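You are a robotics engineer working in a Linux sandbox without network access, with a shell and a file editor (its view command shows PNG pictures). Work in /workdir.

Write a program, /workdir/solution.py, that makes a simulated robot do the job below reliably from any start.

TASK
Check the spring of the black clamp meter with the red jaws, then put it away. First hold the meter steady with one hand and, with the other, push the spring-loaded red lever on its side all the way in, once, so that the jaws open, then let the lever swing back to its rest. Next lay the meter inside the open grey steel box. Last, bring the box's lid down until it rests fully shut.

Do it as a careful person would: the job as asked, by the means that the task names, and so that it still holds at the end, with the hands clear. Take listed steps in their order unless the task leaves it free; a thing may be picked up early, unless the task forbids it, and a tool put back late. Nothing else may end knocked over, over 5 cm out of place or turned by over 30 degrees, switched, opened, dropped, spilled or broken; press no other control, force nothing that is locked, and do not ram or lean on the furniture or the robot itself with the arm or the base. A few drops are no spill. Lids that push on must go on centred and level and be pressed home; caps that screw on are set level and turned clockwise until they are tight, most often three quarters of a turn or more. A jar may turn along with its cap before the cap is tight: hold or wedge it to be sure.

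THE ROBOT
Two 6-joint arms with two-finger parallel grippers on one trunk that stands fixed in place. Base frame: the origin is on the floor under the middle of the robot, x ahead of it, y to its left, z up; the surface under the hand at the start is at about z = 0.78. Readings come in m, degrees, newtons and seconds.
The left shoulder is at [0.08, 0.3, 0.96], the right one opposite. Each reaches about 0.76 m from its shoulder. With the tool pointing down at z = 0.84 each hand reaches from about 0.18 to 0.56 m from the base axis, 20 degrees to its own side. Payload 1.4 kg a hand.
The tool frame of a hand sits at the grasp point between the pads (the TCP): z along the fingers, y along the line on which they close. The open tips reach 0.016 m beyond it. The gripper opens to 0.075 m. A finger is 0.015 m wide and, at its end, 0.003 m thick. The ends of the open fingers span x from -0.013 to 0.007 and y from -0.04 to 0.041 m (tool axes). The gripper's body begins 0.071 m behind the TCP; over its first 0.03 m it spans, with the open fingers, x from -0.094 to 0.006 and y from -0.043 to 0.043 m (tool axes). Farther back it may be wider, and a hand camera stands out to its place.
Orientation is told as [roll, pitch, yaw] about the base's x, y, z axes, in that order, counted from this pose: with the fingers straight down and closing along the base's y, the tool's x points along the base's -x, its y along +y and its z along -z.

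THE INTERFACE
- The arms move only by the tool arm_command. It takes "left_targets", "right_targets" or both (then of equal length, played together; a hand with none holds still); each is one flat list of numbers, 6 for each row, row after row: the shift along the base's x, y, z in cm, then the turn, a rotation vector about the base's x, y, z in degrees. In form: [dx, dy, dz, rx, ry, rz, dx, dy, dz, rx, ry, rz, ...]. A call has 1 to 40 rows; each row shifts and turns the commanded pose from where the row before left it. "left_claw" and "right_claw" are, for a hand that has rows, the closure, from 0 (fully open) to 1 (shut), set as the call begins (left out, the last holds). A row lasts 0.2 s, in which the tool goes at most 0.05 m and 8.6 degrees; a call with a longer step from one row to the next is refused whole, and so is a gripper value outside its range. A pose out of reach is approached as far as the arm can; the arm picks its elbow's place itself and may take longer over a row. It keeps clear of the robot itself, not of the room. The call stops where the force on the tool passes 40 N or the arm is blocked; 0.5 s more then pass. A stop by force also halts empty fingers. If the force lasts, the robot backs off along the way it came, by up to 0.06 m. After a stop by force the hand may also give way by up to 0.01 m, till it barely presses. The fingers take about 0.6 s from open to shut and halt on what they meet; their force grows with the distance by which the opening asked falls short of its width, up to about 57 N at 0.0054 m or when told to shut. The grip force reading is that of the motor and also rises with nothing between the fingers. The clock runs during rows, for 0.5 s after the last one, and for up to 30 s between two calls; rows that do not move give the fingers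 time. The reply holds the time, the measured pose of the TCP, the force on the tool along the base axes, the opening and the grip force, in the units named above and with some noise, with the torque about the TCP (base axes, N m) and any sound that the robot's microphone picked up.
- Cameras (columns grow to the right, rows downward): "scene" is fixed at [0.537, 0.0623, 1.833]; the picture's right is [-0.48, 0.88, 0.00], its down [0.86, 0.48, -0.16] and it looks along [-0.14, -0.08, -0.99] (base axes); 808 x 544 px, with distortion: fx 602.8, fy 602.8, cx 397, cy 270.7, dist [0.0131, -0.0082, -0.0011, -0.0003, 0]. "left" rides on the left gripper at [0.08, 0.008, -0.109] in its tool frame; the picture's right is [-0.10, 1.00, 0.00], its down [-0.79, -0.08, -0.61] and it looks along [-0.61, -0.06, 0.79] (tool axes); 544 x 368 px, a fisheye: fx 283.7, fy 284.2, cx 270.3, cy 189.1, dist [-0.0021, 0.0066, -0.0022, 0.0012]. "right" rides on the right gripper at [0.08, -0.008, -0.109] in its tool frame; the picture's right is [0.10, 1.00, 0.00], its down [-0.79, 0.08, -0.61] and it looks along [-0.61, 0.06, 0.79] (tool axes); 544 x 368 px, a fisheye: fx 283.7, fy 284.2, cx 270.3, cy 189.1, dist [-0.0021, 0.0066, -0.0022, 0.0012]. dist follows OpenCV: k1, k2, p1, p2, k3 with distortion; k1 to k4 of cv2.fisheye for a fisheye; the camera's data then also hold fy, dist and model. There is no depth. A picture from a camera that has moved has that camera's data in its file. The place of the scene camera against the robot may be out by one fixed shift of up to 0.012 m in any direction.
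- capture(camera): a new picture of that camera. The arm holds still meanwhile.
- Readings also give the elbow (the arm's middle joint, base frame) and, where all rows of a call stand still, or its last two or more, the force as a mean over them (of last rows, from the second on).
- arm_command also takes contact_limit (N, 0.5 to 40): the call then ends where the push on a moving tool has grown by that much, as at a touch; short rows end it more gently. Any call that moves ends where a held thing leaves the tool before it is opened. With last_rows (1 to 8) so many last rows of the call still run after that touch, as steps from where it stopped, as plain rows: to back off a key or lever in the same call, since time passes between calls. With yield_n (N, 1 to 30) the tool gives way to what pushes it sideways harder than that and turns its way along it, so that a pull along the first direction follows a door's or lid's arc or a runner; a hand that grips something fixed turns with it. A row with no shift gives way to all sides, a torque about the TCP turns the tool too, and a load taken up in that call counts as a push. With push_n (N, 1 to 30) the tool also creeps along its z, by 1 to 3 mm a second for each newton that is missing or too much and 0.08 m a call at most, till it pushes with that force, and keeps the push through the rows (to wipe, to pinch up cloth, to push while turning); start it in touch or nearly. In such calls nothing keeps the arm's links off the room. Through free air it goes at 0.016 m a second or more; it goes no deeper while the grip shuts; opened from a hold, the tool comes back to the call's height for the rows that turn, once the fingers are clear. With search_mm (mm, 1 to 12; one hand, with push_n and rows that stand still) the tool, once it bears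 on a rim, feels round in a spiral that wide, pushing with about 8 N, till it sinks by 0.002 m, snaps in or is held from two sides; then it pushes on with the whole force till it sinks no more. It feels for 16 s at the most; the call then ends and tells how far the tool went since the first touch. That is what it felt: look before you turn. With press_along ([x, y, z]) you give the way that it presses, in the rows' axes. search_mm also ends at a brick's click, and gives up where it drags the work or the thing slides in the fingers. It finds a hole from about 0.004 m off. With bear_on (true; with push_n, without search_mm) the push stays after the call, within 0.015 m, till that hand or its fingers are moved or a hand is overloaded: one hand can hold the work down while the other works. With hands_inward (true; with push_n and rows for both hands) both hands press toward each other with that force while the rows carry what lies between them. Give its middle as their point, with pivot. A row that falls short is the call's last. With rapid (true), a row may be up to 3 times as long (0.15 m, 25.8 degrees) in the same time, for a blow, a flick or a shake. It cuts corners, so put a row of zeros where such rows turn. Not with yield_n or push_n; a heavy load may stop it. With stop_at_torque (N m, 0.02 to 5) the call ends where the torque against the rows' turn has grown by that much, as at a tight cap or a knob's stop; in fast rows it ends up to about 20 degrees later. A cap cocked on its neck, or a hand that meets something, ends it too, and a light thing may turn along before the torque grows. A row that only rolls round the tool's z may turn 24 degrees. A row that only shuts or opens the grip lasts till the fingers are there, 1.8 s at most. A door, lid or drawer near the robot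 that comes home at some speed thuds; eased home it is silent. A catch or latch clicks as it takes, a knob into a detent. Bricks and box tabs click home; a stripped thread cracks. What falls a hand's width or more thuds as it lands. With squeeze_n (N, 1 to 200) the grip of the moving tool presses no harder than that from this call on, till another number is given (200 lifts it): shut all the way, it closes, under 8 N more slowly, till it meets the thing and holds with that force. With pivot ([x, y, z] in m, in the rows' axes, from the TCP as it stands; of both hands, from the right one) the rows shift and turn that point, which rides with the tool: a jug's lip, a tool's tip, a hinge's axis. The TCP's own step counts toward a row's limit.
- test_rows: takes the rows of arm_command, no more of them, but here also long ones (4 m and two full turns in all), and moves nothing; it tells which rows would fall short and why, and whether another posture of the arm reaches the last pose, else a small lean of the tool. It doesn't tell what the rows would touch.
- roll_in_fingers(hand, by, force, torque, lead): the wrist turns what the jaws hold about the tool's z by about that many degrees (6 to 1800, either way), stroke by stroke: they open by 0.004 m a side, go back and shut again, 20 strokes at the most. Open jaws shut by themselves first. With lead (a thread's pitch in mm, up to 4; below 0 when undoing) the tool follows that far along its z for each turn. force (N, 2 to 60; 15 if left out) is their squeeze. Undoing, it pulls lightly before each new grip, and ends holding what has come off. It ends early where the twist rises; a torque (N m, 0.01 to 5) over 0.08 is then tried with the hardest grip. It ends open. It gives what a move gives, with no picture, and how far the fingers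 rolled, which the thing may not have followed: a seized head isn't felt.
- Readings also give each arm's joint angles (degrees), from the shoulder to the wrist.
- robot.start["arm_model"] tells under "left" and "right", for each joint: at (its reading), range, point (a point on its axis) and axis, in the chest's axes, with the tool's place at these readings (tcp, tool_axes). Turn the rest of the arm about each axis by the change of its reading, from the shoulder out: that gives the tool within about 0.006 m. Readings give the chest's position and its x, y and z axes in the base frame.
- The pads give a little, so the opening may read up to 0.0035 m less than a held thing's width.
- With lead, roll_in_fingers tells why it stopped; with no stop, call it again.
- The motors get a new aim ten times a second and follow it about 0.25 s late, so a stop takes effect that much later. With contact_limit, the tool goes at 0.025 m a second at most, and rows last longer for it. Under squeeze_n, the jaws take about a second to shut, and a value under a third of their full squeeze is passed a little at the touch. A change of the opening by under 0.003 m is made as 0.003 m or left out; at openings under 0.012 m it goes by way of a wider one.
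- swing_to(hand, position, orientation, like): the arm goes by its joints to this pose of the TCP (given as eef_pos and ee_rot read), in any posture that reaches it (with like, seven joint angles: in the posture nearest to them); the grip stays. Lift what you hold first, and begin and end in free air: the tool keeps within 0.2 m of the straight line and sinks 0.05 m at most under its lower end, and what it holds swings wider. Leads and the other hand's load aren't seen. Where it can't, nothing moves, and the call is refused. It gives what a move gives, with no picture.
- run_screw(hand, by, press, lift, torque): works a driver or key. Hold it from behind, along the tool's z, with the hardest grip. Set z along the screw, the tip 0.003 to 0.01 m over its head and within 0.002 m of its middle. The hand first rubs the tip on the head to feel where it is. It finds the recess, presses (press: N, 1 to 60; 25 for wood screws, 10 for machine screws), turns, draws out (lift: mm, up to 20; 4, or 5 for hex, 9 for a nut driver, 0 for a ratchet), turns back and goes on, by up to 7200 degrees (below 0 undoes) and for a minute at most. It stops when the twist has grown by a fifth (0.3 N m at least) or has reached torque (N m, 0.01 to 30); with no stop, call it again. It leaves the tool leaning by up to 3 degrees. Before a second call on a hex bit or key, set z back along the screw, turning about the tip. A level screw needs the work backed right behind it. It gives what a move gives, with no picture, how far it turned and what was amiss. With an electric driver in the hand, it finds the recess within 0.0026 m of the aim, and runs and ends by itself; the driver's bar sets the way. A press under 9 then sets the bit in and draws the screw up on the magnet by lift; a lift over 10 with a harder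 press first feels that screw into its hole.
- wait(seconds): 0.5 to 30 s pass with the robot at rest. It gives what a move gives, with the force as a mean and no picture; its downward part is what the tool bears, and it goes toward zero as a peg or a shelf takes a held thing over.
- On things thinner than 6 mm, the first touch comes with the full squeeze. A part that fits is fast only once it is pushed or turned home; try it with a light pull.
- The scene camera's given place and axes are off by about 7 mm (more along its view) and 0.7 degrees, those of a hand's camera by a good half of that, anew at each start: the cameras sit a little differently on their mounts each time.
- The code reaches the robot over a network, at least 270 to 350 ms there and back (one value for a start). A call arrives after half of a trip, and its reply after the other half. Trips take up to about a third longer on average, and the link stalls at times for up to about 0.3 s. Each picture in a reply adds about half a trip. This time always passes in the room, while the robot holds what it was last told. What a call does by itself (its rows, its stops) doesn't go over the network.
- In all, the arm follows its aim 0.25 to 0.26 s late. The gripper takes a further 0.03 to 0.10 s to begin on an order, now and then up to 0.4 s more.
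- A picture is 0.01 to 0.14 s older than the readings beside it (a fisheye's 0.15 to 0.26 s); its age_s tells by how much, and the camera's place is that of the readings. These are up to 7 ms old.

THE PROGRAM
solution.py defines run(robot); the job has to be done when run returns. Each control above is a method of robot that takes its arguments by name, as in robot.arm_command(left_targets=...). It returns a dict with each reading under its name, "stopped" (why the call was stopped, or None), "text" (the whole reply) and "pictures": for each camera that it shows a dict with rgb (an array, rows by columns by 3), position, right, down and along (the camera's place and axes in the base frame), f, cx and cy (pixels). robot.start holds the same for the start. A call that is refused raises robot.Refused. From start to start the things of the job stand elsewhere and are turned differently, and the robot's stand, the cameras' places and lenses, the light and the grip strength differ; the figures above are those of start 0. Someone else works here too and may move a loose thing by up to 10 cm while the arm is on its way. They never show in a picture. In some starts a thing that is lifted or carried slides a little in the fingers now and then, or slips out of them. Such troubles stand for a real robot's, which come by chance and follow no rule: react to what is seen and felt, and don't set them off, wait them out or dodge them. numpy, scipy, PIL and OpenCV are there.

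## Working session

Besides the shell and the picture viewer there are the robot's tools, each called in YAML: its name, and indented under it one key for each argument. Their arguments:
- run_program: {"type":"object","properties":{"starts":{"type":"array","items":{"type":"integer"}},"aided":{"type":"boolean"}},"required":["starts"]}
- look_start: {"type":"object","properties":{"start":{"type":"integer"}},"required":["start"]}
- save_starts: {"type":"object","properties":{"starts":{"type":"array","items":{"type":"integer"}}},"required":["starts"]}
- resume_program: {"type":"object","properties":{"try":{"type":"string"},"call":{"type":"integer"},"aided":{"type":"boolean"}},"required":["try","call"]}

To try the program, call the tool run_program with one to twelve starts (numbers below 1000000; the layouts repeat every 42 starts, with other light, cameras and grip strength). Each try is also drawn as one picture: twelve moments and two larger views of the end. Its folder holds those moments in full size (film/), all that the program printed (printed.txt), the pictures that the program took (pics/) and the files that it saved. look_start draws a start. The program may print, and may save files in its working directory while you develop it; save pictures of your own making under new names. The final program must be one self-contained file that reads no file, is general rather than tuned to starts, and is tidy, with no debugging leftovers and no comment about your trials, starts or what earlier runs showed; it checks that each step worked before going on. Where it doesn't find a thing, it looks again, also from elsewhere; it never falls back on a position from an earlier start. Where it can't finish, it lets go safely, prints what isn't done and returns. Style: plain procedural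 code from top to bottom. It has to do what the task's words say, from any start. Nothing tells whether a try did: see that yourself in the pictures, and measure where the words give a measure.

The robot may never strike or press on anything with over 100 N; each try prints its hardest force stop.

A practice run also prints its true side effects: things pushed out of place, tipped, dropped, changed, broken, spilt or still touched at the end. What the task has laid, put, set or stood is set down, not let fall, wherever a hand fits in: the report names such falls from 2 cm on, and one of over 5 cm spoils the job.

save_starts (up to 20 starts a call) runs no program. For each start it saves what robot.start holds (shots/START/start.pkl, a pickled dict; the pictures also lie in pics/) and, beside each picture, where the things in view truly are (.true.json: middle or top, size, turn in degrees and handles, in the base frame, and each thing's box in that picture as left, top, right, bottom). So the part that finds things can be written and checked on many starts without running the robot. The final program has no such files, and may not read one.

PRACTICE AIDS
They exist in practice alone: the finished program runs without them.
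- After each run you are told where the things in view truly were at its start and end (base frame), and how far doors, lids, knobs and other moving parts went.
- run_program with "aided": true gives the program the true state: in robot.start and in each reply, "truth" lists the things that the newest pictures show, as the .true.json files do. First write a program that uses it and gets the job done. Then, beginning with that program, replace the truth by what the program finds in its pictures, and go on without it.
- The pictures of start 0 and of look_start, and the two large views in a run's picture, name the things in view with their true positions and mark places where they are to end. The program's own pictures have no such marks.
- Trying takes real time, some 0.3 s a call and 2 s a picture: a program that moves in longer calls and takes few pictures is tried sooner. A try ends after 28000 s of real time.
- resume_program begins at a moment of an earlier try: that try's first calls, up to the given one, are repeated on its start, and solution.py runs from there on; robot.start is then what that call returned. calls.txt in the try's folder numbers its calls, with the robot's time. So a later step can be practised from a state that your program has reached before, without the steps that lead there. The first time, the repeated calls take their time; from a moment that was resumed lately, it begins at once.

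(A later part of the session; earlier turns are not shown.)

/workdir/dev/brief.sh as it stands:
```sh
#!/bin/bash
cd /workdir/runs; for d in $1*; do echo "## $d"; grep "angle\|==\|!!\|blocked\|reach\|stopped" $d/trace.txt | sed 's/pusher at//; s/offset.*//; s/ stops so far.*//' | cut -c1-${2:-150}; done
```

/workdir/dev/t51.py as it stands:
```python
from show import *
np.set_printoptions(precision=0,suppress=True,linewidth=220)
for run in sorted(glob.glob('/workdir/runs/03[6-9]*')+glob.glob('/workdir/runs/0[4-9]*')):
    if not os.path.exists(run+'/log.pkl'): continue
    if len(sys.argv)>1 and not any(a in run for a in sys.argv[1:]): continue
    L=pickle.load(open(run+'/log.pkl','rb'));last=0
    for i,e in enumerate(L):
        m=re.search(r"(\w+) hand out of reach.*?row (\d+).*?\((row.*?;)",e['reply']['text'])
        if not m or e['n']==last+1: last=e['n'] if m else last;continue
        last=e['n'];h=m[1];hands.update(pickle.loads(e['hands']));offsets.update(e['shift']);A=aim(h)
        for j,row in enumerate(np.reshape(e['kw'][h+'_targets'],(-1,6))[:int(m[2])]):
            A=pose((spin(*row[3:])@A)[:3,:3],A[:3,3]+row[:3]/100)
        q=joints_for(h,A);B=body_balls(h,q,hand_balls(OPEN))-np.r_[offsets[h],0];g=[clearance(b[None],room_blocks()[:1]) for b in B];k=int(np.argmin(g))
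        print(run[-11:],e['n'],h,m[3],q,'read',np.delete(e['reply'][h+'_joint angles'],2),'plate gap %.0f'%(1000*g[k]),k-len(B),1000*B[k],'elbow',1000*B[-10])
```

run_program:
  starts: [81,4,6,7,9,10,11,12,13,15,16,18]
  aided: true

```text
start 81: the program ran to its end; ended at 350 s after 175 calls; force stops 0; side effects: none; picture: runs/039_start81/film.png
truly, at the start (base frame, m): clamp meter middle [0.411, -0.275, 0.795], turned 164.0 degrees; clamp meter jaw lever middle [0.375, -0.237, 0.795], turned to -0.0 degrees (shut 0.0, open 24.0); cash box top [0.416, 0.055, 0.784], turned 37.0 degrees; cash box lid middle [0.337, 0.159, 0.914], turned to 105.0 degrees (shut 0.0, open 105.0); cash box middle [0.416, 0.055, 0.806], turned 37.0 degrees; bit case lid middle [0.714, -0.397, 0.835], turned to -0.0 degrees (shut 0.0, open 100.0); wooden bit case middle [0.71, -0.398, 0.804], turned -83.0 degrees; inner red case latch middle [0.641, 0.426, 0.864], turned to 0.0 degrees (shut 0.0, open 110.0); grinding point middle [0.763, -0.28, 0.813], turned -84.0 degrees; grinding point middle [0.765, -0.298, 0.813], turned -83.0 degrees; grinding point middle [0.768, -0.316, 0.813], turned -83.0 degrees; grinding point middle [0.77, -0.334, 0.813], turned -83.0 degrees; grinding point middle [0.774, -0.371, 0.813], turned -83.0 degrees
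truly, at the end (base frame, m): clamp meter middle [0.416, 0.053, 0.799], turned 38.0 degrees; clamp meter jaw lever middle [0.468, 0.06, 0.799], turned to -0.0 degrees (shut 0.0, open 24.0); cash box top [0.416, 0.055, 0.784], turned 37.0 degrees; cash box lid middle [0.417, 0.053, 0.856], turned to -0.0 degrees (shut 0.0, open 105.0); bit case latch middle [0.592, -0.411, 0.825], turned to -0.0 degrees (shut 0.0, open 100.0); inner red case latch middle [0.641, 0.426, 0.864], turned to 0.0 degrees (shut 0.0, open 110.0)
truly, parts that move: clamp meter jaw lever turns from 0 (shut) to 24 (open) degrees: -0 at the start, -0 to 24 on the way, -0 at the end; cash box lid turns from 0 (shut) to 105 (open) degrees: 105 at the start, -0 to 105 on the way, -0 at the end; bit case lid turns from 0 (shut) to 100 (open) degrees: -0 at the start, -0 to -0 on the way, -0 at the end; inner red case latch turns from 0 (shut) to 110 (open) degrees: 0 at the start, 0 to 0 on the way, 0 at the end; outer red case latch turns from 0 (shut) to 110 (open) degrees: 0 at the start, 0 to 0 on the way, 0 at the end; bit case latch turns from 0 (shut) to 100 (open) degrees: -0 at the start, -0 to -0 on the way, -0 at the end
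Setback: the meter is not where it was
Done: the spring is checked and the meter is shut in the box.

start 4: the program ran to its end; ended at 322 s after 159 calls; force stops 0; side effects: none; picture: runs/039_start4/film.png
truly, at the start (base frame, m): clamp meter middle [0.517, -0.142, 0.795], turned 139.0 degrees; clamp meter jaw lever middle [0.5, -0.092, 0.795], turned to -0.0 degrees (shut 0.0, open 24.0); cash box top [0.542, 0.118, 0.784], turned 166.0 degrees; cash box lid middle [0.51, -0.008, 0.914], turned to 105.0 degrees (shut 0.0, open 105.0); cash box middle [0.542, 0.118, 0.806], turned 166.0 degrees; inner red case latch middle [0.691, 0.426, 0.864], turned to 0.0 degrees (shut 0.0, open 110.0); bit case lid middle [0.764, -0.397, 0.835], turned to -0.0 degrees (shut 0.0, open 100.0); wooden bit case middle [0.76, -0.398, 0.804], turned -83.0 degrees
truly, at the end (base frame, m): clamp meter middle [0.545, 0.122, 0.799], turned -15.0 degrees; cash box lid middle [0.543, 0.12, 0.856], turned to -0.0 degrees (shut 0.0, open 105.0); bit case latch middle [0.642, -0.411, 0.825], turned to -0.0 degrees (shut 0.0, open 100.0)
truly, parts that move: clamp meter jaw lever turns from 0 (shut) to 24 (open) degrees: -0 at the start, -0 to 24 on the way, -0 at the end; cash box lid turns from 0 (shut) to 105 (open) degrees: 105 at the start, -0 to 105 on the way, -0 at the end; inner red case latch turns from 0 (shut) to 110 (open) degrees: 0 at the start, 0 to 0 on the way, 0 at the end; bit case lid turns from 0 (shut) to 100 (open) degrees: -0 at the start, -0 to -0 on the way, -0 at the end; bit case latch turns from 0 (shut) to 100 (open) degrees: -0 at the start, -0 to -0 on the way, -0 at the end; carton end flap turns from -70 (shut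) to 40 (open) degrees: -0.1 at the start, -0.1 to -0.1 on the way, -0.1 at the end; carton bottom flap turns from -100 (shut) to 30 (open) degrees: 0.1 at the start, 0.1 to 0.1 on the way, 0.1 at the end; carton top flap turns from -60 (shut) to 65 (open) degrees: 0 at the start, 0 to 0 on the way, 0 at the end
Setback: the robot stopped (stopped in row 5 (left hand): the held thing left the tool; the commanded pose is now the measured one)
Done: the spring is checked and the meter is shut in the box.

start 6: the program ran to its end; ended at 269 s after 128 calls; force stops 0; side effects: none; picture: runs/039_start6/film.png
truly, at the start (base frame, m): clamp meter middle [0.504, -0.084, 0.795], turned 116.0 degrees; clamp meter jaw lever middle [0.508, -0.031, 0.795], turned to -0.0 degrees (shut 0.0, open 24.0); cash box top [0.409, 0.216, 0.784], turned -34.0 degrees; cash box lid middle [0.482, 0.324, 0.914], turned to 105.0 degrees (shut 0.0, open 105.0); cash box middle [0.409, 0.216, 0.806], turned -34.0 degrees; bit case latch middle [0.642, -0.361, 0.825], turned to -0.0 degrees (shut 0.0, open 100.0); bit case lid middle [0.764, -0.347, 0.835], turned to -0.0 degrees (shut 0.0, open 100.0); wooden bit case middle [0.76, -0.348, 0.804], turned -83.0 degrees; inner red case latch middle [0.691, 0.476, 0.864], turned to 0.0 degrees (shut 0.0, open 110.0); grinding point middle [0.828, -0.357, 0.813], turned -83.0 degrees
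truly, at the end (base frame, m): clamp meter middle [0.407, 0.216, 0.799], turned 155.0 degrees; clamp meter jaw lever middle [0.376, 0.259, 0.799], turned to -0.0 degrees (shut 0.0, open 24.0); cash box lid middle [0.408, 0.214, 0.856], turned to -0.0 degrees (shut 0.0, open 105.0); cash box middle [0.409, 0.216, 0.806], turned -34.0 degrees
truly, parts that move: clamp meter jaw lever turns from 0 (shut) to 24 (open) degrees: -0 at the start, -0 to 24 on the way, -0 at the end; cash box lid turns from 0 (shut) to 105 (open) degrees: 105 at the start, -0 to 105 on the way, -0 at the end; bit case latch turns from 0 (shut) to 100 (open) degrees: -0 at the start, -0 to -0 on the way, -0 at the end; bit case lid turns from 0 (shut) to 100 (open) degrees: -0 at the start, -0 to -0 on the way, -0 at the end; inner red case latch turns from 0 (shut) to 110 (open) degrees: 0 at the start, 0 to 0 on the way, 0 at the end; carton end flap turns from -70 (shut) to 40 (open) degrees: -0.1 at the start, -0.1 to -0.1 on the way, -0.1 at the end; carton bottom flap turns from -100 (shut) to 30 (open) degrees: 0.1 at the start, 0.1 to 0.1 on the way, 0.1 at the end
Setback: the meter is not where it was expected
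Done: the spring is checked and the meter is shut in the box.

start 7: the program ran to its end; ended at 298 s after 152 calls; force stops 0; side effects: none; picture: runs/039_start7/film.png
truly, at the start (base frame, m): clamp meter middle [0.453, -0.177, 0.795], turned -176.0 degrees; clamp meter jaw lever middle [0.406, -0.154, 0.795], turned to -0.0 degrees (shut 0.0, open 24.0); cash box top [0.534, 0.022, 0.784], turned -69.0 degrees; cash box lid middle [0.656, 0.068, 0.914], turned to 105.0 degrees (shut 0.0, open 105.0); bit case latch middle [0.642, -0.461, 0.825], turned to -0.0 degrees (shut 0.0, open 100.0); inner red case latch middle [0.691, 0.376, 0.864], turned to 0.0 degrees (shut 0.0, open 110.0); cash box middle [0.534, 0.022, 0.806], turned -69.0 degrees; bit case lid middle [0.764, -0.447, 0.835], turned to -0.0 degrees (shut 0.0, open 100.0); wooden bit case middle [0.76, -0.448, 0.804], turned -83.0 degrees; grinding point middle [0.813, -0.33, 0.813], turned -84.0 degrees; grinding point middle [0.815, -0.348, 0.813], turned -83.0 degrees; grinding point middle [0.818, -0.366, 0.813], turned -83.0 degrees; grinding point middle [0.82, -0.384, 0.813], turned -83.0 degrees; grinding point middle [0.824, -0.421, 0.813], turned -83.0 degrees; outer red case latch middle [0.686, 0.635, 0.864], turned to 0.0 degrees (shut 0.0, open 110.0); grinding point middle [0.826, -0.439, 0.813], turned -83.0 degrees
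truly, at the end (base frame, m): clamp meter middle [0.538, 0.026, 0.799], turned -69.0 degrees; cash box lid middle [0.532, 0.021, 0.856], turned to -0.0 degrees (shut 0.0, open 105.0); bit case latch middle [0.642, -0.461, 0.825], turned to -0.0 degrees (shut 0.0, open 100.0)
truly, parts that move: clamp meter jaw lever turns from 0 (shut) to 24 (open) degrees: -0 at the start, -0 to 24 on the way, -0 at the end; cash box lid turns from 0 (shut) to 105 (open) degrees: 105 at the start, -0 to 105 on the way, -0 at the end; bit case latch turns from 0 (shut) to 100 (open) degrees: -0 at the start, -0 to -0 on the way, -0 at the end; inner red case latch turns from 0 (shut) to 110 (open) degrees: 0 at the start, 0 to 0 on the way, 0 at the end; bit case lid turns from 0 (shut) to 100 (open) degrees: -0 at the start, -0 to -0 on the way, -0 at the end; outer red case latch turns from 0 (shut) to 110 (open) degrees: 0 at the start, 0 to 0 on the way, 0 at the end; carton end flap turns from -70 (shut) to 40 (open) degrees: -0.1 at the start, -0.1 to -0.1 on the way, -0.1 at the end; carton bottom flap turns from -100 (shut) to 30 (open) degrees: 0.1 at the start, 0.1 to 0.1 on the way, 0.1 at the end
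Setback: the meter is not where it was
Done: the spring is checked and the meter is shut in the box.

start 9: the program ran to its end; ended at 268 s after 126 calls; force stops 0; side effects: none; picture: runs/039_start9/film.png
truly, at the start (base frame, m): clamp meter middle [0.456, -0.132, 0.795], turned 92.0 degrees; clamp meter jaw lever middle [0.48, -0.085, 0.795], turned to -0.0 degrees (shut 0.0, open 24.0); cash box top [0.488, 0.172, 0.784], turned 78.0 degrees; cash box lid middle [0.361, 0.2, 0.914], turned to 105.0 degrees (shut 0.0, open 105.0); cash box middle [0.488, 0.172, 0.806], turned 78.0 degrees; bit case latch middle [0.692, -0.261, 0.825], turned to -0.0 degrees (shut 0.0, open 100.0); inner red case latch middle [0.741, 0.576, 0.864], turned to 0.0 degrees (shut 0.0, open 110.0); bit case lid middle [0.814, -0.247, 0.835], turned to -0.0 degrees (shut 0.0, open 100.0); wooden bit case middle [0.81, -0.248, 0.804], turned -83.0 degrees
truly, at the end (base frame, m): clamp meter middle [0.492, 0.155, 0.799], turned -102.0 degrees; clamp meter jaw lever middle [0.457, 0.116, 0.799], turned to -0.0 degrees (shut 0.0, open 24.0); cash box lid middle [0.49, 0.171, 0.856], turned to -0.0 degrees (shut 0.0, open 105.0)
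truly, parts that move: clamp meter jaw lever turns from 0 (shut) to 24 (open) degrees: -0 at the start, -0 to 24 on the way, -0 at the end; cash box lid turns from 0 (shut) to 105 (open) degrees: 105 at the start, -0 to 105 on the way, -0 at the end; bit case latch turns from 0 (shut) to 100 (open) degrees: -0 at the start, -0 to -0 on the way, -0 at the end; inner red case latch turns from 0 (shut) to 110 (open) degrees: 0 at the start, 0 to 0 on the way, 0 at the end; bit case lid turns from 0 (shut) to 100 (open) degrees: -0 at the start, -0 to -0 on the way, -0 at the end
Done: the spring is checked and the meter is shut in the box.

start 10: the program ran to its end; ended at 287 s after 136 calls; force stops 0; side effects: none; picture: runs/039_start10/film.png
truly, at the start (base frame, m): clamp meter middle [0.436, -0.093, 0.795], turned 135.0 degrees; clamp meter jaw lever middle [0.422, -0.042, 0.795], turned to -0.0 degrees (shut 0.0, open 24.0); cash box top [0.394, 0.249, 0.784], turned -91.0 degrees; cash box lid middle [0.524, 0.247, 0.914], turned to 105.0 degrees (shut 0.0, open 105.0); cash box middle [0.394, 0.249, 0.806], turned -91.0 degrees; bit case latch middle [0.642, -0.411, 0.825], turned to -0.0 degrees (shut 0.0, open 100.0); inner red case latch middle [0.691, 0.426, 0.864], turned to 0.0 degrees (shut 0.0, open 110.0); bit case lid middle [0.764, -0.397, 0.835], turned to -0.0 degrees (shut 0.0, open 100.0); wooden bit case middle [0.76, -0.398, 0.804], turned -83.0 degrees; grinding point middle [0.813, -0.28, 0.813], turned -84.0 degrees; grinding point middle [0.815, -0.298, 0.813], turned -83.0 degrees; grinding point middle [0.818, -0.316, 0.813], turned -83.0 degrees; grinding point middle [0.82, -0.334, 0.813], turned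 -83.0 degrees; grinding point middle [0.826, -0.389, 0.813], turned -83.0 degrees; grinding point middle [0.828, -0.407, 0.813], turned -83.0 degrees
truly, at the end (base frame, m): clamp meter middle [0.396, 0.237, 0.799], turned 89.0 degrees; clamp meter jaw lever middle [0.423, 0.282, 0.799], turned to -0.0 degrees (shut 0.0, open 24.0); cash box top [0.394, 0.249, 0.784], turned -91.0 degrees; cash box lid middle [0.392, 0.249, 0.856], turned to -0.0 degrees (shut 0.0, open 105.0); cash box middle [0.394, 0.249, 0.806], turned -91.0 degrees; bit case latch middle [0.642, -0.411, 0.825], turned to -0.0 degrees (shut 0.0, open 100.0)
truly, parts that move: clamp meter jaw lever turns from 0 (shut) to 24 (open) degrees: -0 at the start, -0 to 24 on the way, -0 at the end; cash box lid turns from 0 (shut) to 105 (open) degrees: 105 at the start, -0 to 105 on the way, -0 at the end; bit case latch turns from 0 (shut) to 100 (open) degrees: -0 at the start, -0 to -0 on the way, -0 at the end; inner red case latch turns from 0 (shut) to 110 (open) degrees: 0 at the start, 0 to 0 on the way, 0 at the end; bit case lid turns from 0 (shut) to 100 (open) degrees: -0 at the start, -0 to -0 on the way, -0 at the end; carton end flap turns from -70 (shut) to 40 (open) degrees: -0.1 at the start, -0.1 to -0.1 on the way, -0.1 at the end; carton bottom flap turns from -100 (shut) to 30 (open) degrees: 0.1 at the start, 0.1 to 0.1 on the way, 0.1 at the end; carton top flap turns from -60 (shut) to 65 (open) degrees: 0 at the start, 0 to 0 on the way, 0 at the end
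Setback: the robot stopped (stopped in row 4 (right hand): the held thing left the tool; the commanded pose is now the measured one)
Done: the spring is checked and the meter is shut in the box.

start 11: the program ran to its end; ended at 260 s after 119 calls; force stops 0; side effects: none; picture: runs/039_start11/film.png
truly, at the start (base frame, m): clamp meter middle [0.373, -0.166, 0.795], turned 60.0 degrees; clamp meter jaw lever middle [0.419, -0.139, 0.795], turned to -0.0 degrees (shut 0.0, open 24.0); cash box top [0.41, 0.076, 0.784], turned -101.0 degrees; cash box lid middle [0.538, 0.051, 0.914], turned to 105.0 degrees (shut 0.0, open 105.0); cash box middle [0.41, 0.076, 0.806], turned -101.0 degrees; bit case latch middle [0.642, -0.461, 0.825], turned to -0.0 degrees (shut 0.0, open 100.0); inner red case latch middle [0.691, 0.376, 0.864], turned to 0.0 degrees (shut 0.0, open 110.0); bit case lid middle [0.764, -0.447, 0.835], turned to -0.0 degrees (shut 0.0, open 100.0); wooden bit case middle [0.76, -0.448, 0.804], turned -83.0 degrees; grinding point middle [0.813, -0.33, 0.813], turned -84.0 degrees; grinding point middle [0.815, -0.348, 0.813], turned -83.0 degrees; grinding point middle [0.818, -0.366, 0.813], turned -83.0 degrees; grinding point middle [0.82, -0.384, 0.813], turned -83.0 degrees; grinding point middle [0.824, -0.421, 0.813], turned -83.0 degrees; outer red case latch middle [0.686, 0.635, 0.864], turned to 0.0 degrees (shut 0.0, open 110.0); grinding point middle [0.826, -0.439, 0.813], turned -83.0 degrees
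truly, at the end (base frame, m): clamp meter middle [0.401, 0.072, 0.799], turned 79.0 degrees; clamp meter jaw lever middle [0.436, 0.113, 0.799], turned to -0.0 degrees (shut 0.0, open 24.0); cash box top [0.41, 0.076, 0.784], turned -101.0 degrees; cash box lid middle [0.408, 0.076, 0.856], turned to -0.0 degrees (shut 0.0, open 105.0); bit case latch middle [0.642, -0.461, 0.825], turned to -0.0 degrees (shut 0.0, open 100.0)
truly, parts that move: clamp meter jaw lever turns from 0 (shut) to 24 (open) degrees: -0 at the start, -0 to 24 on the way, -0 at the end; cash box lid turns from 0 (shut) to 105 (open) degrees: 105 at the start, -0 to 105 on the way, -0 at the end; bit case latch turns from 0 (shut) to 100 (open) degrees: -0 at the start, -0 to -0 on the way, -0 at the end; inner red case latch turns from 0 (shut) to 110 (open) degrees: 0 at the start, 0 to 0 on the way, 0 at the end; bit case lid turns from 0 (shut) to 100 (open) degrees: -0 at the start, -0 to -0 on the way, -0 at the end; outer red case latch turns from 0 (shut) to 110 (open) degrees: 0 at the start, 0 to 0 on the way, 0 at the end; carton end flap turns from -70 (shut) to 40 (open) degrees: -0.1 at the start, -0.1 to -0.1 on the way, -0.1 at the end; carton bottom flap turns from -100 (shut) to 30 (open) degrees: 0.1 at the start, 0.1 to 0.1 on the way, 0.1 at the end
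Setback: the meter is not where it was
Done: the spring is checked and the meter is shut in the box.

start 12: the program ran to its end; ended at 344 s after 171 calls; force stops 0; side effects: none; picture: runs/039_start12/film.png
truly, at the start (base frame, m): clamp meter middle [0.362, -0.252, 0.795], turned -131.0 degrees; clamp meter jaw lever middle [0.312, -0.27, 0.795], turned to -0.0 degrees (shut 0.0, open 24.0); cash box top [0.397, 0.2, 0.784], turned -88.0 degrees; cash box lid middle [0.527, 0.204, 0.914], turned to 105.0 degrees (shut 0.0, open 105.0); cash box middle [0.397, 0.2, 0.806], turned -88.0 degrees; bit case latch middle [0.642, -0.411, 0.825], turned to -0.0 degrees (shut 0.0, open 100.0); inner red case latch middle [0.691, 0.426, 0.864], turned to 0.0 degrees (shut 0.0, open 110.0); bit case lid middle [0.764, -0.397, 0.835], turned to -0.0 degrees (shut 0.0, open 100.0); wooden bit case middle [0.76, -0.398, 0.804], turned -83.0 degrees; grinding point middle [0.813, -0.28, 0.813], turned -84.0 degrees; grinding point middle [0.815, -0.298, 0.813], turned -83.0 degrees; grinding point middle [0.818, -0.316, 0.813], turned -83.0 degrees; grinding point middle [0.82, -0.334, 0.813], turned -83.0 degrees; grinding point middle [0.824, -0.371, 0.813], turned -83.0 degrees; grinding point middle [0.828, -0.407, 0.813], turned -83.0 degrees
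truly, at the end (base frame, m): clamp meter middle [0.4, 0.188, 0.799], turned 93.0 degrees; clamp meter jaw lever middle [0.424, 0.235, 0.799], turned to -0.0 degrees (shut 0.0, open 24.0); cash box top [0.396, 0.198, 0.784], turned -88.0 degrees; cash box lid middle [0.394, 0.198, 0.856], turned to -0.0 degrees (shut 0.0, open 105.0); cash box middle [0.396, 0.198, 0.806], turned -88.0 degrees; bit case latch middle [0.642, -0.411, 0.825], turned to -0.0 degrees (shut 0.0, open 100.0)
truly, parts that move: clamp meter jaw lever turns from 0 (shut) to 24 (open) degrees: -0 at the start, -0 to 24 on the way, -0 at the end; cash box lid turns from 0 (shut) to 105 (open) degrees: 105 at the start, -0 to 105 on the way, -0 at the end; bit case latch turns from 0 (shut) to 100 (open) degrees: -0 at the start, -0 to -0 on the way, -0 at the end; inner red case latch turns from 0 (shut) to 110 (open) degrees: 0 at the start, 0 to 0 on the way, 0 at the end; bit case lid turns from 0 (shut) to 100 (open) degrees: -0 at the start, -0 to -0 on the way, -0 at the end; carton end flap turns from -70 (shut) to 40 (open) degrees: -0.1 at the start, -0.1 to -0.1 on the way, -0.1 at the end; carton bottom flap turns from -100 (shut) to 30 (open) degrees: 0.1 at the start, 0.1 to 0.1 on the way, 0.1 at the end; carton top flap turns from -60 (shut) to 65 (open) degrees: 0 at the start, 0 to 0 on the way, 0 at the end
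Setback: the meter is not where it was expected
Done: the spring is checked and the meter is shut in the box.

start 13: the program ran to its end; ended at 237 s after 120 calls; force stops 0; side effects: none; picture: runs/039_start13/film.png
truly, at the start (base frame, m): clamp meter middle [0.517, -0.232, 0.795], turned 43.0 degrees; clamp meter jaw lever middle [0.569, -0.22, 0.795], turned to -0.0 degrees (shut 0.0, open 24.0); cash box top [0.476, 0.066, 0.784], turned -151.0 degrees; cash box lid middle [0.539, -0.048, 0.914], turned to 105.0 degrees (shut 0.0, open 105.0); cash box middle [0.476, 0.066, 0.806], turned -151.0 degrees; bit case latch middle [0.642, -0.461, 0.825], turned to -0.0 degrees (shut 0.0, open 100.0); inner red case latch middle [0.691, 0.376, 0.864], turned to 0.0 degrees (shut 0.0, open 110.0); bit case lid middle [0.764, -0.447, 0.835], turned to -0.0 degrees (shut 0.0, open 100.0); wooden bit case middle [0.76, -0.448, 0.804], turned -83.0 degrees; grinding point middle [0.813, -0.33, 0.813], turned -84.0 degrees; grinding point middle [0.815, -0.348, 0.813], turned -83.0 degrees; grinding point middle [0.818, -0.366, 0.813], turned -83.0 degrees; grinding point middle [0.82, -0.384, 0.813], turned -83.0 degrees; grinding point middle [0.824, -0.421, 0.813], turned -83.0 degrees; outer red case latch middle [0.686, 0.635, 0.864], turned to 0.0 degrees (shut 0.0, open 110.0); grinding point middle [0.826, -0.439, 0.813], turned -83.0 degrees
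truly, at the end (base frame, m): clamp meter middle [0.47, 0.065, 0.799], turned 29.0 degrees; clamp meter jaw lever middle [0.523, 0.065, 0.799], turned to -0.0 degrees (shut 0.0, open 24.0); cash box top [0.476, 0.066, 0.784], turned -151.0 degrees; cash box lid middle [0.474, 0.068, 0.856], turned to -0.0 degrees (shut 0.0, open 105.0); bit case latch middle [0.642, -0.461, 0.825], turned to -0.0 degrees (shut 0.0, open 100.0)
truly, parts that move: clamp meter jaw lever turns from 0 (shut) to 24 (open) degrees: -0 at the start, -0 to 24 on the way, -0 at the end; cash box lid turns from 0 (shut) to 105 (open) degrees: 105 at the start, -0 to 105 on the way, -0 at the end; bit case latch turns from 0 (shut) to 100 (open) degrees: -0 at the start, -0 to -0 on the way, -0 at the end; inner red case latch turns from 0 (shut) to 110 (open) degrees: 0 at the start, 0 to 0 on the way, 0 at the end; bit case lid turns from 0 (shut) to 100 (open) degrees: -0 at the start, -0 to -0 on the way, -0 at the end; outer red case latch turns from 0 (shut) to 110 (open) degrees: 0 at the start, 0 to 0 on the way, 0 at the end
Done: the spring is checked and the meter is shut in the box.

start 15: the program ran to its end; ended at 278 s after 121 calls; force stops 0; side effects: none; picture: runs/039_start15/film.png
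truly, at the start (base frame, m): clamp meter middle [0.49, -0.166, 0.795], turned 73.0 degrees; clamp meter jaw lever middle [0.528, -0.13, 0.795], turned to -0.0 degrees (shut 0.0, open 24.0); cash box top [0.482, 0.287, 0.784], turned 179.0 degrees; cash box lid middle [0.48, 0.157, 0.914], turned to 105.0 degrees (shut 0.0, open 105.0); cash box middle [0.482, 0.287, 0.806], turned 179.0 degrees; bit case latch middle [0.692, -0.411, 0.825], turned to -0.0 degrees (shut 0.0, open 100.0); bit case lid middle [0.814, -0.397, 0.835], turned to -0.0 degrees (shut 0.0, open 100.0); wooden bit case middle [0.81, -0.398, 0.804], turned -83.0 degrees
truly, at the end (base frame, m): clamp meter middle [0.479, 0.293, 0.799], turned 0.0 degrees; cash box lid middle [0.482, 0.289, 0.856], turned to -0.0 degrees (shut 0.0, open 105.0); cash box middle [0.482, 0.287, 0.806], turned 179.0 degrees
truly, parts that move: clamp meter jaw lever turns from 0 (shut) to 24 (open) degrees: -0 at the start, -0 to 24 on the way, -0 at the end; cash box lid turns from 0 (shut) to 105 (open) degrees: 105 at the start, -0 to 105 on the way, -0 at the end; bit case latch turns from 0 (shut) to 100 (open) degrees: -0 at the start, -0 to -0 on the way, -0 at the end; bit case lid turns from 0 (shut) to 100 (open) degrees: -0 at the start, -0 to -0 on the way, -0 at the end; inner red case latch turns from 0 (shut) to 110 (open) degrees: 0 at the start, 0 to 0 on the way, 0 at the end; outer red case latch turns from 0 (shut) to 110 (open) degrees: 0 at the start, 0 to 0 on the way, 0 at the end
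Setback: the meter is not where it was
Done: the spring is checked and the meter is shut in the box.

start 16: the program ran to its end; ended at 284 s after 140 calls; force stops 0; side effects: none; picture: runs/039_start16/film.png
truly, at the start (base frame, m): clamp meter middle [0.542, -0.07, 0.795], turned 39.0 degrees; clamp meter jaw lever middle [0.595, -0.062, 0.795], turned to -0.0 degrees (shut 0.0, open 24.0); cash box top [0.48, 0.177, 0.784], turned 95.0 degrees; cash box lid middle [0.35, 0.166, 0.914], turned to 105.0 degrees (shut 0.0, open 105.0); cash box middle [0.48, 0.177, 0.806], turned 95.0 degrees; inner red case latch middle [0.791, 0.426, 0.864], turned to 0.0 degrees (shut 0.0, open 110.0)
truly, at the end (base frame, m): cash box lid middle [0.482, 0.177, 0.856], turned to -0.0 degrees (shut 0.0, open 105.0)
truly, parts that move: clamp meter jaw lever turns from 0 (shut) to 24 (open) degrees: -0 at the start, -0 to 24 on the way, -0 at the end; cash box lid turns from 0 (shut) to 105 (open) degrees: 105 at the start, -0 to 105 on the way, -0 at the end; inner red case latch turns from 0 (shut) to 110 (open) degrees: 0 at the start, 0 to 0 on the way, 0 at the end; bit case latch turns from 0 (shut) to 100 (open) degrees: -0 at the start, -0 to -0 on the way, -0 at the end; bit case lid turns from 0 (shut) to 100 (open) degrees: -0 at the start, -0 to -0 on the way, -0 at the end; carton end flap turns from -70 (shut) to 40 (open) degrees: -0.1 at the start, -0.1 to -0.1 on the way, -0.1 at the end
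Done: the spring is checked and the meter is shut in the box.

start 18: the program ran to its end; ended at 334 s after 147 calls; force stops 0; side effects: none; picture: runs/039_start18/film.png
truly, at the start (base frame, m): clamp meter middle [0.402, -0.072, 0.795], turned 142.0 degrees; clamp meter jaw lever middle [0.382, -0.023, 0.795], turned to -0.0 degrees (shut 0.0, open 24.0); cash box top [0.543, 0.165, 0.784], turned 89.0 degrees; cash box lid middle [0.413, 0.168, 0.914], turned to 105.0 degrees (shut 0.0, open 105.0); cash box middle [0.543, 0.165, 0.807], turned 89.0 degrees; inner red case latch middle [0.691, 0.426, 0.864], turned to 0.0 degrees (shut 0.0, open 110.0); bit case latch middle [0.642, -0.411, 0.825], turned to -0.0 degrees (shut 0.0, open 100.0); bit case lid middle [0.764, -0.397, 0.835], turned to -0.0 degrees (shut 0.0, open 100.0); wooden bit case middle [0.76, -0.398, 0.804], turned -83.0 degrees; red case lid middle [0.808, 0.558, 0.893], turned to -0.0 degrees (shut 0.0, open 100.0); lot tag middle [0.884, 0.417, 0.899], its own corners [[0.84, 0.468, 0.9], [0.878, 0.35, 0.899], [0.928, 0.366, 0.899], [0.889, 0.484, 0.9]], 100% lying open; steel case middle [0.79, 0.558, 0.821], turned -89.0 degrees; grinding point middle [0.826, -0.389, 0.813], turned -83.0 degrees; outer red case latch middle [0.686, 0.685, 0.864], turned to 0.0 degrees (shut 0.0, open 110.0); grinding point middle [0.828, -0.407, 0.813], turned -83.0 degrees; tag string middle [0.875, 0.525, 0.9]
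truly, at the end (base frame, m): clamp meter middle [0.554, 0.148, 0.799], turned -91.0 degrees; clamp meter jaw lever middle [0.526, 0.103, 0.799], turned to -0.0 degrees (shut 0.0, open 24.0); cash box lid middle [0.545, 0.165, 0.856], turned to -0.0 degrees (shut 0.0, open 105.0); bit case latch middle [0.642, -0.411, 0.825], turned to -0.0 degrees (shut 0.0, open 100.0)
truly, parts that move: clamp meter jaw lever turns from 0 (shut) to 24 (open) degrees: -0 at the start, -0 to 24 on the way, -0 at the end; cash box lid turns from 0 (shut) to 105 (open) degrees: 105 at the start, -0 to 105 on the way, -0 at the end; inner red case latch turns from 0 (shut) to 110 (open) degrees: 0 at the start, 0 to 0 on the way, 0 at the end; bit case latch turns from 0 (shut) to 100 (open) degrees: -0 at the start, -0 to -0 on the way, -0 at the end; bit case lid turns from 0 (shut) to 100 (open) degrees: -0 at the start, -0 to -0 on the way, -0 at the end; red case lid turns from 0 (shut) to 100 (open) degrees: -0 at the start, -0 to -0 on the way, -0 at the end; outer red case latch turns from 0 (shut) to 110 (open) degrees: 0 at the start, 0 to 0 on the way, 0 at the end
Setback: the meter is not where it was expected
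Setback: the meter is not where it was expected
Done: the spring is checked and the meter is shut in the box.
```

```bash
cd /workdir/dev; cat > pushes.sh <<'EOF'
#!/bin/bash
cd /workdir/runs; for d in $1*; do echo -n "${d#*start} "; grep -h "  angle\|== check\|lidangle\|== lid\|reach\|blocked" $d/trace.txt | sed 's/pusher at//' | awk '/== check/{printf "| %s %s %s %s:", $3,$4,$5,$10} /  angle/{printf " %s/%s", $2,$4} /== lid/{printf " | lid %s%s%s", $3,$4,$5} /lidangle/{printf " %s/%s", $2,$4} /reach/{printf " R"} /blocked/{printf " B"}'; echo; done
EOF
chmod +x pushes.sh; ./pushes.sh 039; ./brief.sh 039_start18; python t51.py 039
```

```text
10 | left g9 p19 y-135): 23.8/24.0 0.3/-0.0 | lid ('right',10,12) 6.1/5.8
11 | left g12 p34 y0): 23.1/24.0 0.2/-0.0 | lid ('right',10,12) 12.3/9.5
12 | right g10 p22 y150):| right g12 p35 y135): 22.6/24.0 22.7/24.0 0.1/-0.0 | lid ('right',10,12) 6.7/5.5
13 | left g14 p33 y0): R 22.6/24.0 -0.1/-0.0 | lid ('right',10,12) 5.7/6.1
15 | left g10 p22 y-105): 24.5/24.0 -0.6/-0.0 | lid ('left',4,12) 8.2/9.0
16 | left g13 p33 y15): 22.3/24.0 nan/24.0 -0.2/-0.0 | lid ('right',7,12) 6.9/7.4
18 | left g12 p34 y13):| left g13 p33 y13): 21.7/24.0 21.6/24.0 -0.1/-0.0 | lid ('right',7,12) 4.6/4.5
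4 | left g12 p34 y13): 23.2/24.0 0.1/-0.0 | lid ('left',4,12) 9.8/10.3
6 | right g10 p35 y105): 23.0/24.0 0.2/-0.0 | lid ('left',1,12) 20.4/15.6 -0.3/14.4
7 | right g9 p39 y151): 22.7/24.0 22.4/24.0 0.2/-0.0 | lid ('left',7,12) 3.2/3.8
81 | left g12 p34 y1):| left g13 p33 y0): 22.5/24.0 22.6/24.0 -0.2/-0.0 | lid ('right',1,12) 12.2/12.7
9 | left g13 p33 y15): 22.4/24.0 22.3/24.0 0.4/-0.0 | lid ('right',7,12) 6.4/5.6
## 039_start18
== carry right g19 roll0 to (440 -100 795 y15) from (419 -85 795 y143)
  !! spot the meter is not where it was expected
  !! next_move the meter is not where it was expected
== carry right g21 roll0 to (420 -125 795 y15) from (419 -85 795 y143)
== check left g12 p34 from (417 -118 795 y13)
  !! spot the meter is not where it was expected
  !! next_move the meter is not where it was expected
== check left g13 p33 from (417 -118 795 y13)
  angle 21.7 true 24.0  [ -5.1 -27.    7.5]
  angle 21.6 true 24.0  [ -4.4 -23.1   7.4]
  angle -0.1 true -0.0  [  5.5 -67.5  12.8]
== carry left g6 roll0 to (557 150 799 y-91) BOX from (417 -111 795 y14)
== lid ('right', 7, 12)
  lidangle 4.6 true 4.5 
039_start13 61 left row 1: the arm would meet the robot's body; [  77.   74.   47.   51.  114. -110.] read [  76.   70.   45.   54.  120. -106.] plate gap -19 -23 [ 183. -212.  889.   32.] elbow [ 124.   34. 1034.   45.]
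```

```bash
cd /workdir/dev; ls parts; wc -l parts/*; cat parts/80_task*
```

```text
10_geometry.py
20_arms.py
30_things.py
40_vision.py
50_clearance.py
60_meter_plans.py
65_lid_plans.py
70_robot.py
80_task.py
   91 parts/10_geometry.py
  109 parts/20_arms.py
  110 parts/30_things.py
  253 parts/40_vision.py
  147 parts/50_clearance.py
  179 parts/60_meter_plans.py
   84 parts/65_lid_plans.py
  351 parts/70_robot.py
  244 parts/80_task.py
 1568 total
# ---------------------------------------------------------------- the job

JOB = {"checked": "pushing the lever all the way in", "sprang back": "seeing the lever swing back",
       "laid": "laying the meter in the box", "shut": "shutting the lid"}
done = dict.fromkeys(JOB, False)


def take(hand, grip):
    """Shuts the hand's fingers on the meter where it lies."""
    T = world["meter"] @ grip
    travel(hand, shift(0, 0, OVER_BOX if in_box(T) else HOVER) @ T, within=0.01)
    for _ in range(2):
        spot(hand, "meter")
        move(hand, shift(0, 0, 0.034) @ T)
    glide(hand, [T], 0.006)
    spot(hand, "meter")
    if not near(tool(hand), T, 0.012, 10):
        raise Setback("the fingers did not get round the meter")
    move(hand, T)
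    set_fingers(hand, 1)
    hands[hand]["load"] = inverse(tool(hand)) @ world["meter"]
    check_load(hand)


def release(hand, up):
    if gripping(hand):
        world["meter"] = resting("meter", tool(hand) @ hands[hand]["load"])
    hands[hand]["load"] = None
    set_fingers(hand, 0)
    try_glide(hand, [shift(0, 0, up) @ tool(hand)], 0.012)


def watch_spring(holder):
    if done["checked"] and not done["sprang back"]:
        done["sprang back"] = lever_angle(holder) < 6


def push_lever(holder, push, down):
    """Drives the other hand's shut fingers against the lever until it gives no more, then back. Gives the angles seen.

    The soft arm bends under the load: each step sets the hand right again, and the bend tells how hard it pushes.
    The holder pushes back against it.
    """
    def measure():
        """How far the hand is short of the push, its force, and the part of its bend that comes of friction."""
        newtons = levers @ bend_of(pusher) / give
        return (push - inverse(meter) @ tool(pusher))[1, 3], newtons, bend_of(pusher) - per_newton * newtons

    def pushing(ahead, newtons):
        T = as_read(pusher, meter @ shift(0.45 * np.clip(ahead, 0, 0.02), -ahead, 0) @ push)
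        return {pusher: joints_for(pusher, T) + friction + per_newton * newtons,
                holder: down + back * max(newtons - BENCH_FRICTION, 0)}

    pusher, meter, step, stuck, angles = OTHER[holder], world["meter"], 0.005, 0, []
    way, point = meter[:3, 1], place(meter, [(-0.002, -0.034, 0)])[0]
    per_newton, back = strain(pusher, meter @ push, way, point), strain(holder, tool(holder), -way, point)
    levers = np.radians(per_newton) * JOINT_STIFFNESS
    give, clear = levers @ per_newton, brace(pusher)
    short, force, friction = measure()
    try:
        for _ in range(30):
            press(pushing(short - step * (1 - stuck), force + stuck * step / give))
            before, (short, force, friction) = short, measure()
            stuck = np.clip(1 - (before - short) / step, 0, 1)
            if force > FIRST_FORCE or apart(aim(pusher), read_tool(pusher))[0] > FIRST_BEND or short < -0.02:
                break
        for most in PUSH_FORCES:
            press(*[pushing(min(short, 0) - 0.012, most)] * 3)
            short, _, friction = measure()
            angles.append(lever_angle(holder))
            if short < -0.02 or angles[-1] > FULLY_IN or any(angle > NEARLY_IN for angle in angles[:-1]):
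                break
        press(pushing(short, 0), {pusher: clear, holder: down})
    except Setback as trouble:
        print("Note:", trouble)
    hands[pusher]["slack"] = None
    return angles


def check_spring(holder, grip, push):
    """One hand holds the meter down on the bench; the other pushes the lever in once and lets it come back."""
    pusher = OTHER[holder]
    take(holder, grip)
    down = brace(holder) + strain(holder, tool(holder), -HOLD_FORCE * UP, tool(holder)[:3, 3])
    press({holder: down})
    travel(pusher, world["meter"] @ PUSH_HOVER @ push, within=0.01)
    spot(pusher, "meter", held=True)
    set_fingers(pusher, 1)
    for up in (0.016, 0, 0):
        move(pusher, world["meter"] @ shift(0, 0, up) @ PUSH_START @ push)
        spot(pusher, "meter", held=True)
    if not gripping(holder):
        raise Setback("the meter is not between the fingers")
    done["checked"] = not all(angle < NEARLY_IN - 2 for angle in push_lever(holder, push, down))
    move(pusher, world["meter"] @ PUSH_START @ push, within=0.006)
    watch_spring(holder)
    move(pusher, world["meter"] @ PUSH_HOVER @ push, within=0.01)
    park(pusher)
    ease(holder)
    release(holder, HOVER)
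    if not done["checked"]:
        raise Setback("the lever did not go in")


def lay(hand, grip, target):
    """Brings the held meter over the target, sets it down there and lets go."""
    def tool_at(up):
        """The tool's pose with the meter so far over its target, as level as the arm can hold it there."""
        load = hands[hand]["load"]
        options = np.array([target @ grip, *line(target @ grip, target @ inverse(load), 1, 3)])
        askew = np.linalg.norm(spin_of(inverse(target) @ options @ load), axis=1)
        T = options[np.argmin(np.minimum(reach_cost(hand, options, hand_balls(OPEN), open_box_blocks()), 50)
                              + (askew / 6) ** 2)]
        rise = lowest(place_balls(target, METER_BALLS)) - lowest(place_balls(T @ load, METER_BALLS))
        return shift(*(target - T @ load)[:2, 3], rise + up) @ T

    boxed = in_box(target)
    high = OVER_BOX if boxed else OVER_BENCH
    travel(hand, tool_at(high))
    check_load(hand)
    for _ in range(2 * boxed):
        spot(hand, "box")
        move(hand, tool_at(high))
    glide(hand, [tool_at(0.012)], 0.008)
    if (tool(hand) - tool_at(0.012))[2, 3] < 0.012:
        move(hand, tool_at(0.012), within=0.005)
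        glide(hand, [tool_at(-0.008)], 0.004)
    if (tool(hand) - tool_at(0))[2, 3] > (0.01 if boxed else 0.025):
        try_glide(hand, [tool_at(high)], 0.012)
        raise Setback("the meter met something on its way down")
    if not gripping(hand):
        raise Setback("the meter is not between the fingers")
    release(hand, OVER_BOX if boxed else HOVER)
    done["laid"] = boxed


def carry(hand, grip, roll, target):
    """Takes the meter to the target; if it cannot be laid there, it is put back."""
    home, approach = world["meter"], leaning(GRIPS[grip], roll)
    take(hand, approach)
    watch_spring(hand)
    done["laid"] = False
    move(hand, shift(0, 0, OVER_BOX if in_box(home) else OVER_BENCH) @ tool(hand), within=0.008)
    check_load(hand)
    try:
        lay(hand, GRIPS[grip], target)
    except Setback:
        if gripping(hand):
            mishaps.append((target, "grip", hand, grip))
            lay(hand, approach, home)
        raise


def shut_lid(hand, way):
    """Takes the lid's edge between the open fingers, tips it forward, lets it down and draws the fingers out."""
    way = world["box"] @ way
    travel(hand, way[0] @ shift(0, 0, -0.015), within=0.01)
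    for _ in range(2):
        spot(hand, "box")
        move(hand, way[0])
    glide(hand, [way[1]], 0.006)
    if not near(tool(hand), way[1], 0.02, 12):
        try_glide(hand, [way[0]], 0.01)
        raise Setback("the fingers did not get round the lid")
    world["lid moved"], link["click"] = True, False
    if not try_glide(hand, way[2:-1], 0.012):
        for T in way[1 + np.argmin([apart(tool(hand), T)[0] for T in way[:-1]]):-1]:
            try_glide(hand, [T], 0.012)
    lid_angle(hand)
    try_glide(hand, [way[-2]], 0.006)
    for share in (1, 0.5):
        try_glide(hand, [shift(*share * (way[-1] - way[-2])[:3, 3]) @ tool(hand)], 0.004)
        if link["click"] or lid_angle(hand) < 2.5:
            done["shut"], world["lid"] = True, 0
            break


def stand_back():
    """Sets down what is held, lets go and takes both hands away."""
    for hand in sorted(HANDS, key=lambda hand: hands[hand]["load"] is not None):
        try:
            ease(hand)
            if hands[hand]["load"] is not None:
                if gripping(hand):
                    height = lowest(place_balls(tool(hand), moving_balls(hand))) - TABLE
                    try_glide(hand, [shift(0, 0, -height - 0.005) @ tool(hand)], 0.005)
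                release(hand, 0.04)
            park(hand)
        except (Setback, link["robot"].Refused) as trouble:
            print("Note:", trouble)


def attempt(thing, ways, action, *arguments):
    """Runs the action. If it fails, its ways, each given as (kind, hand, number), are noted as mishaps."""
    at = world[thing]
    try:
        action(*arguments)
    except (Setback, link["robot"].Refused):
        mishaps.extend((at, *way) for way in ways)
        raise


def next_move():
    """Looks at the bench and does the next part of the job. Tells whether there was any to do."""
    find("box")
    if world["lid moved"] and world["lid"] < 45:
        done["shut"] |= link["click"]
        return False
    find("meter")
    settle_doubt()
    step = None if done["laid"] and in_box(world["meter"]) else next_step(done["checked"])
    if step and step[0] == "check":
        _, hand, grip, push = step
        attempt("meter", [("grip", hand, grip), ("push", hand, push)], check_spring, hand, GRIPS[grip], PUSHES[push])
    elif step:
        _, hand, grip, roll, target = step
        attempt("meter", [("grip", hand, grip)], carry, hand, grip, roll, target)
    elif done["checked"] and in_box(world["meter"]):
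        plan = plan_lid()
        if plan is None:
            raise Setback("neither hand can reach the lid")
        hand, number, way = plan
        attempt("box", [("lid", hand, number)], shut_lid, hand, way)
    else:
        raise Setback("neither hand can take the meter")
    return True


def run(robot):
    link.update(robot=robot, reading=robot.start)
    for hand in HANDS:
        reset_aim(hand)
        find_mount(hand, robot.start["pictures"][hand])
    survey(["box", "meter"])
    stand_back()
    for _ in range(20):
        try:
            if not next_move():
                break
        except (Setback, robot.Refused) as trouble:
            print("Setback:", trouble)
        stand_back()
    left = [JOB[part] for part in JOB if not done[part]]
    print("Not done: " + "; ".join(left) if left else "Done: the spring is checked and the meter is shut in the box.")
```

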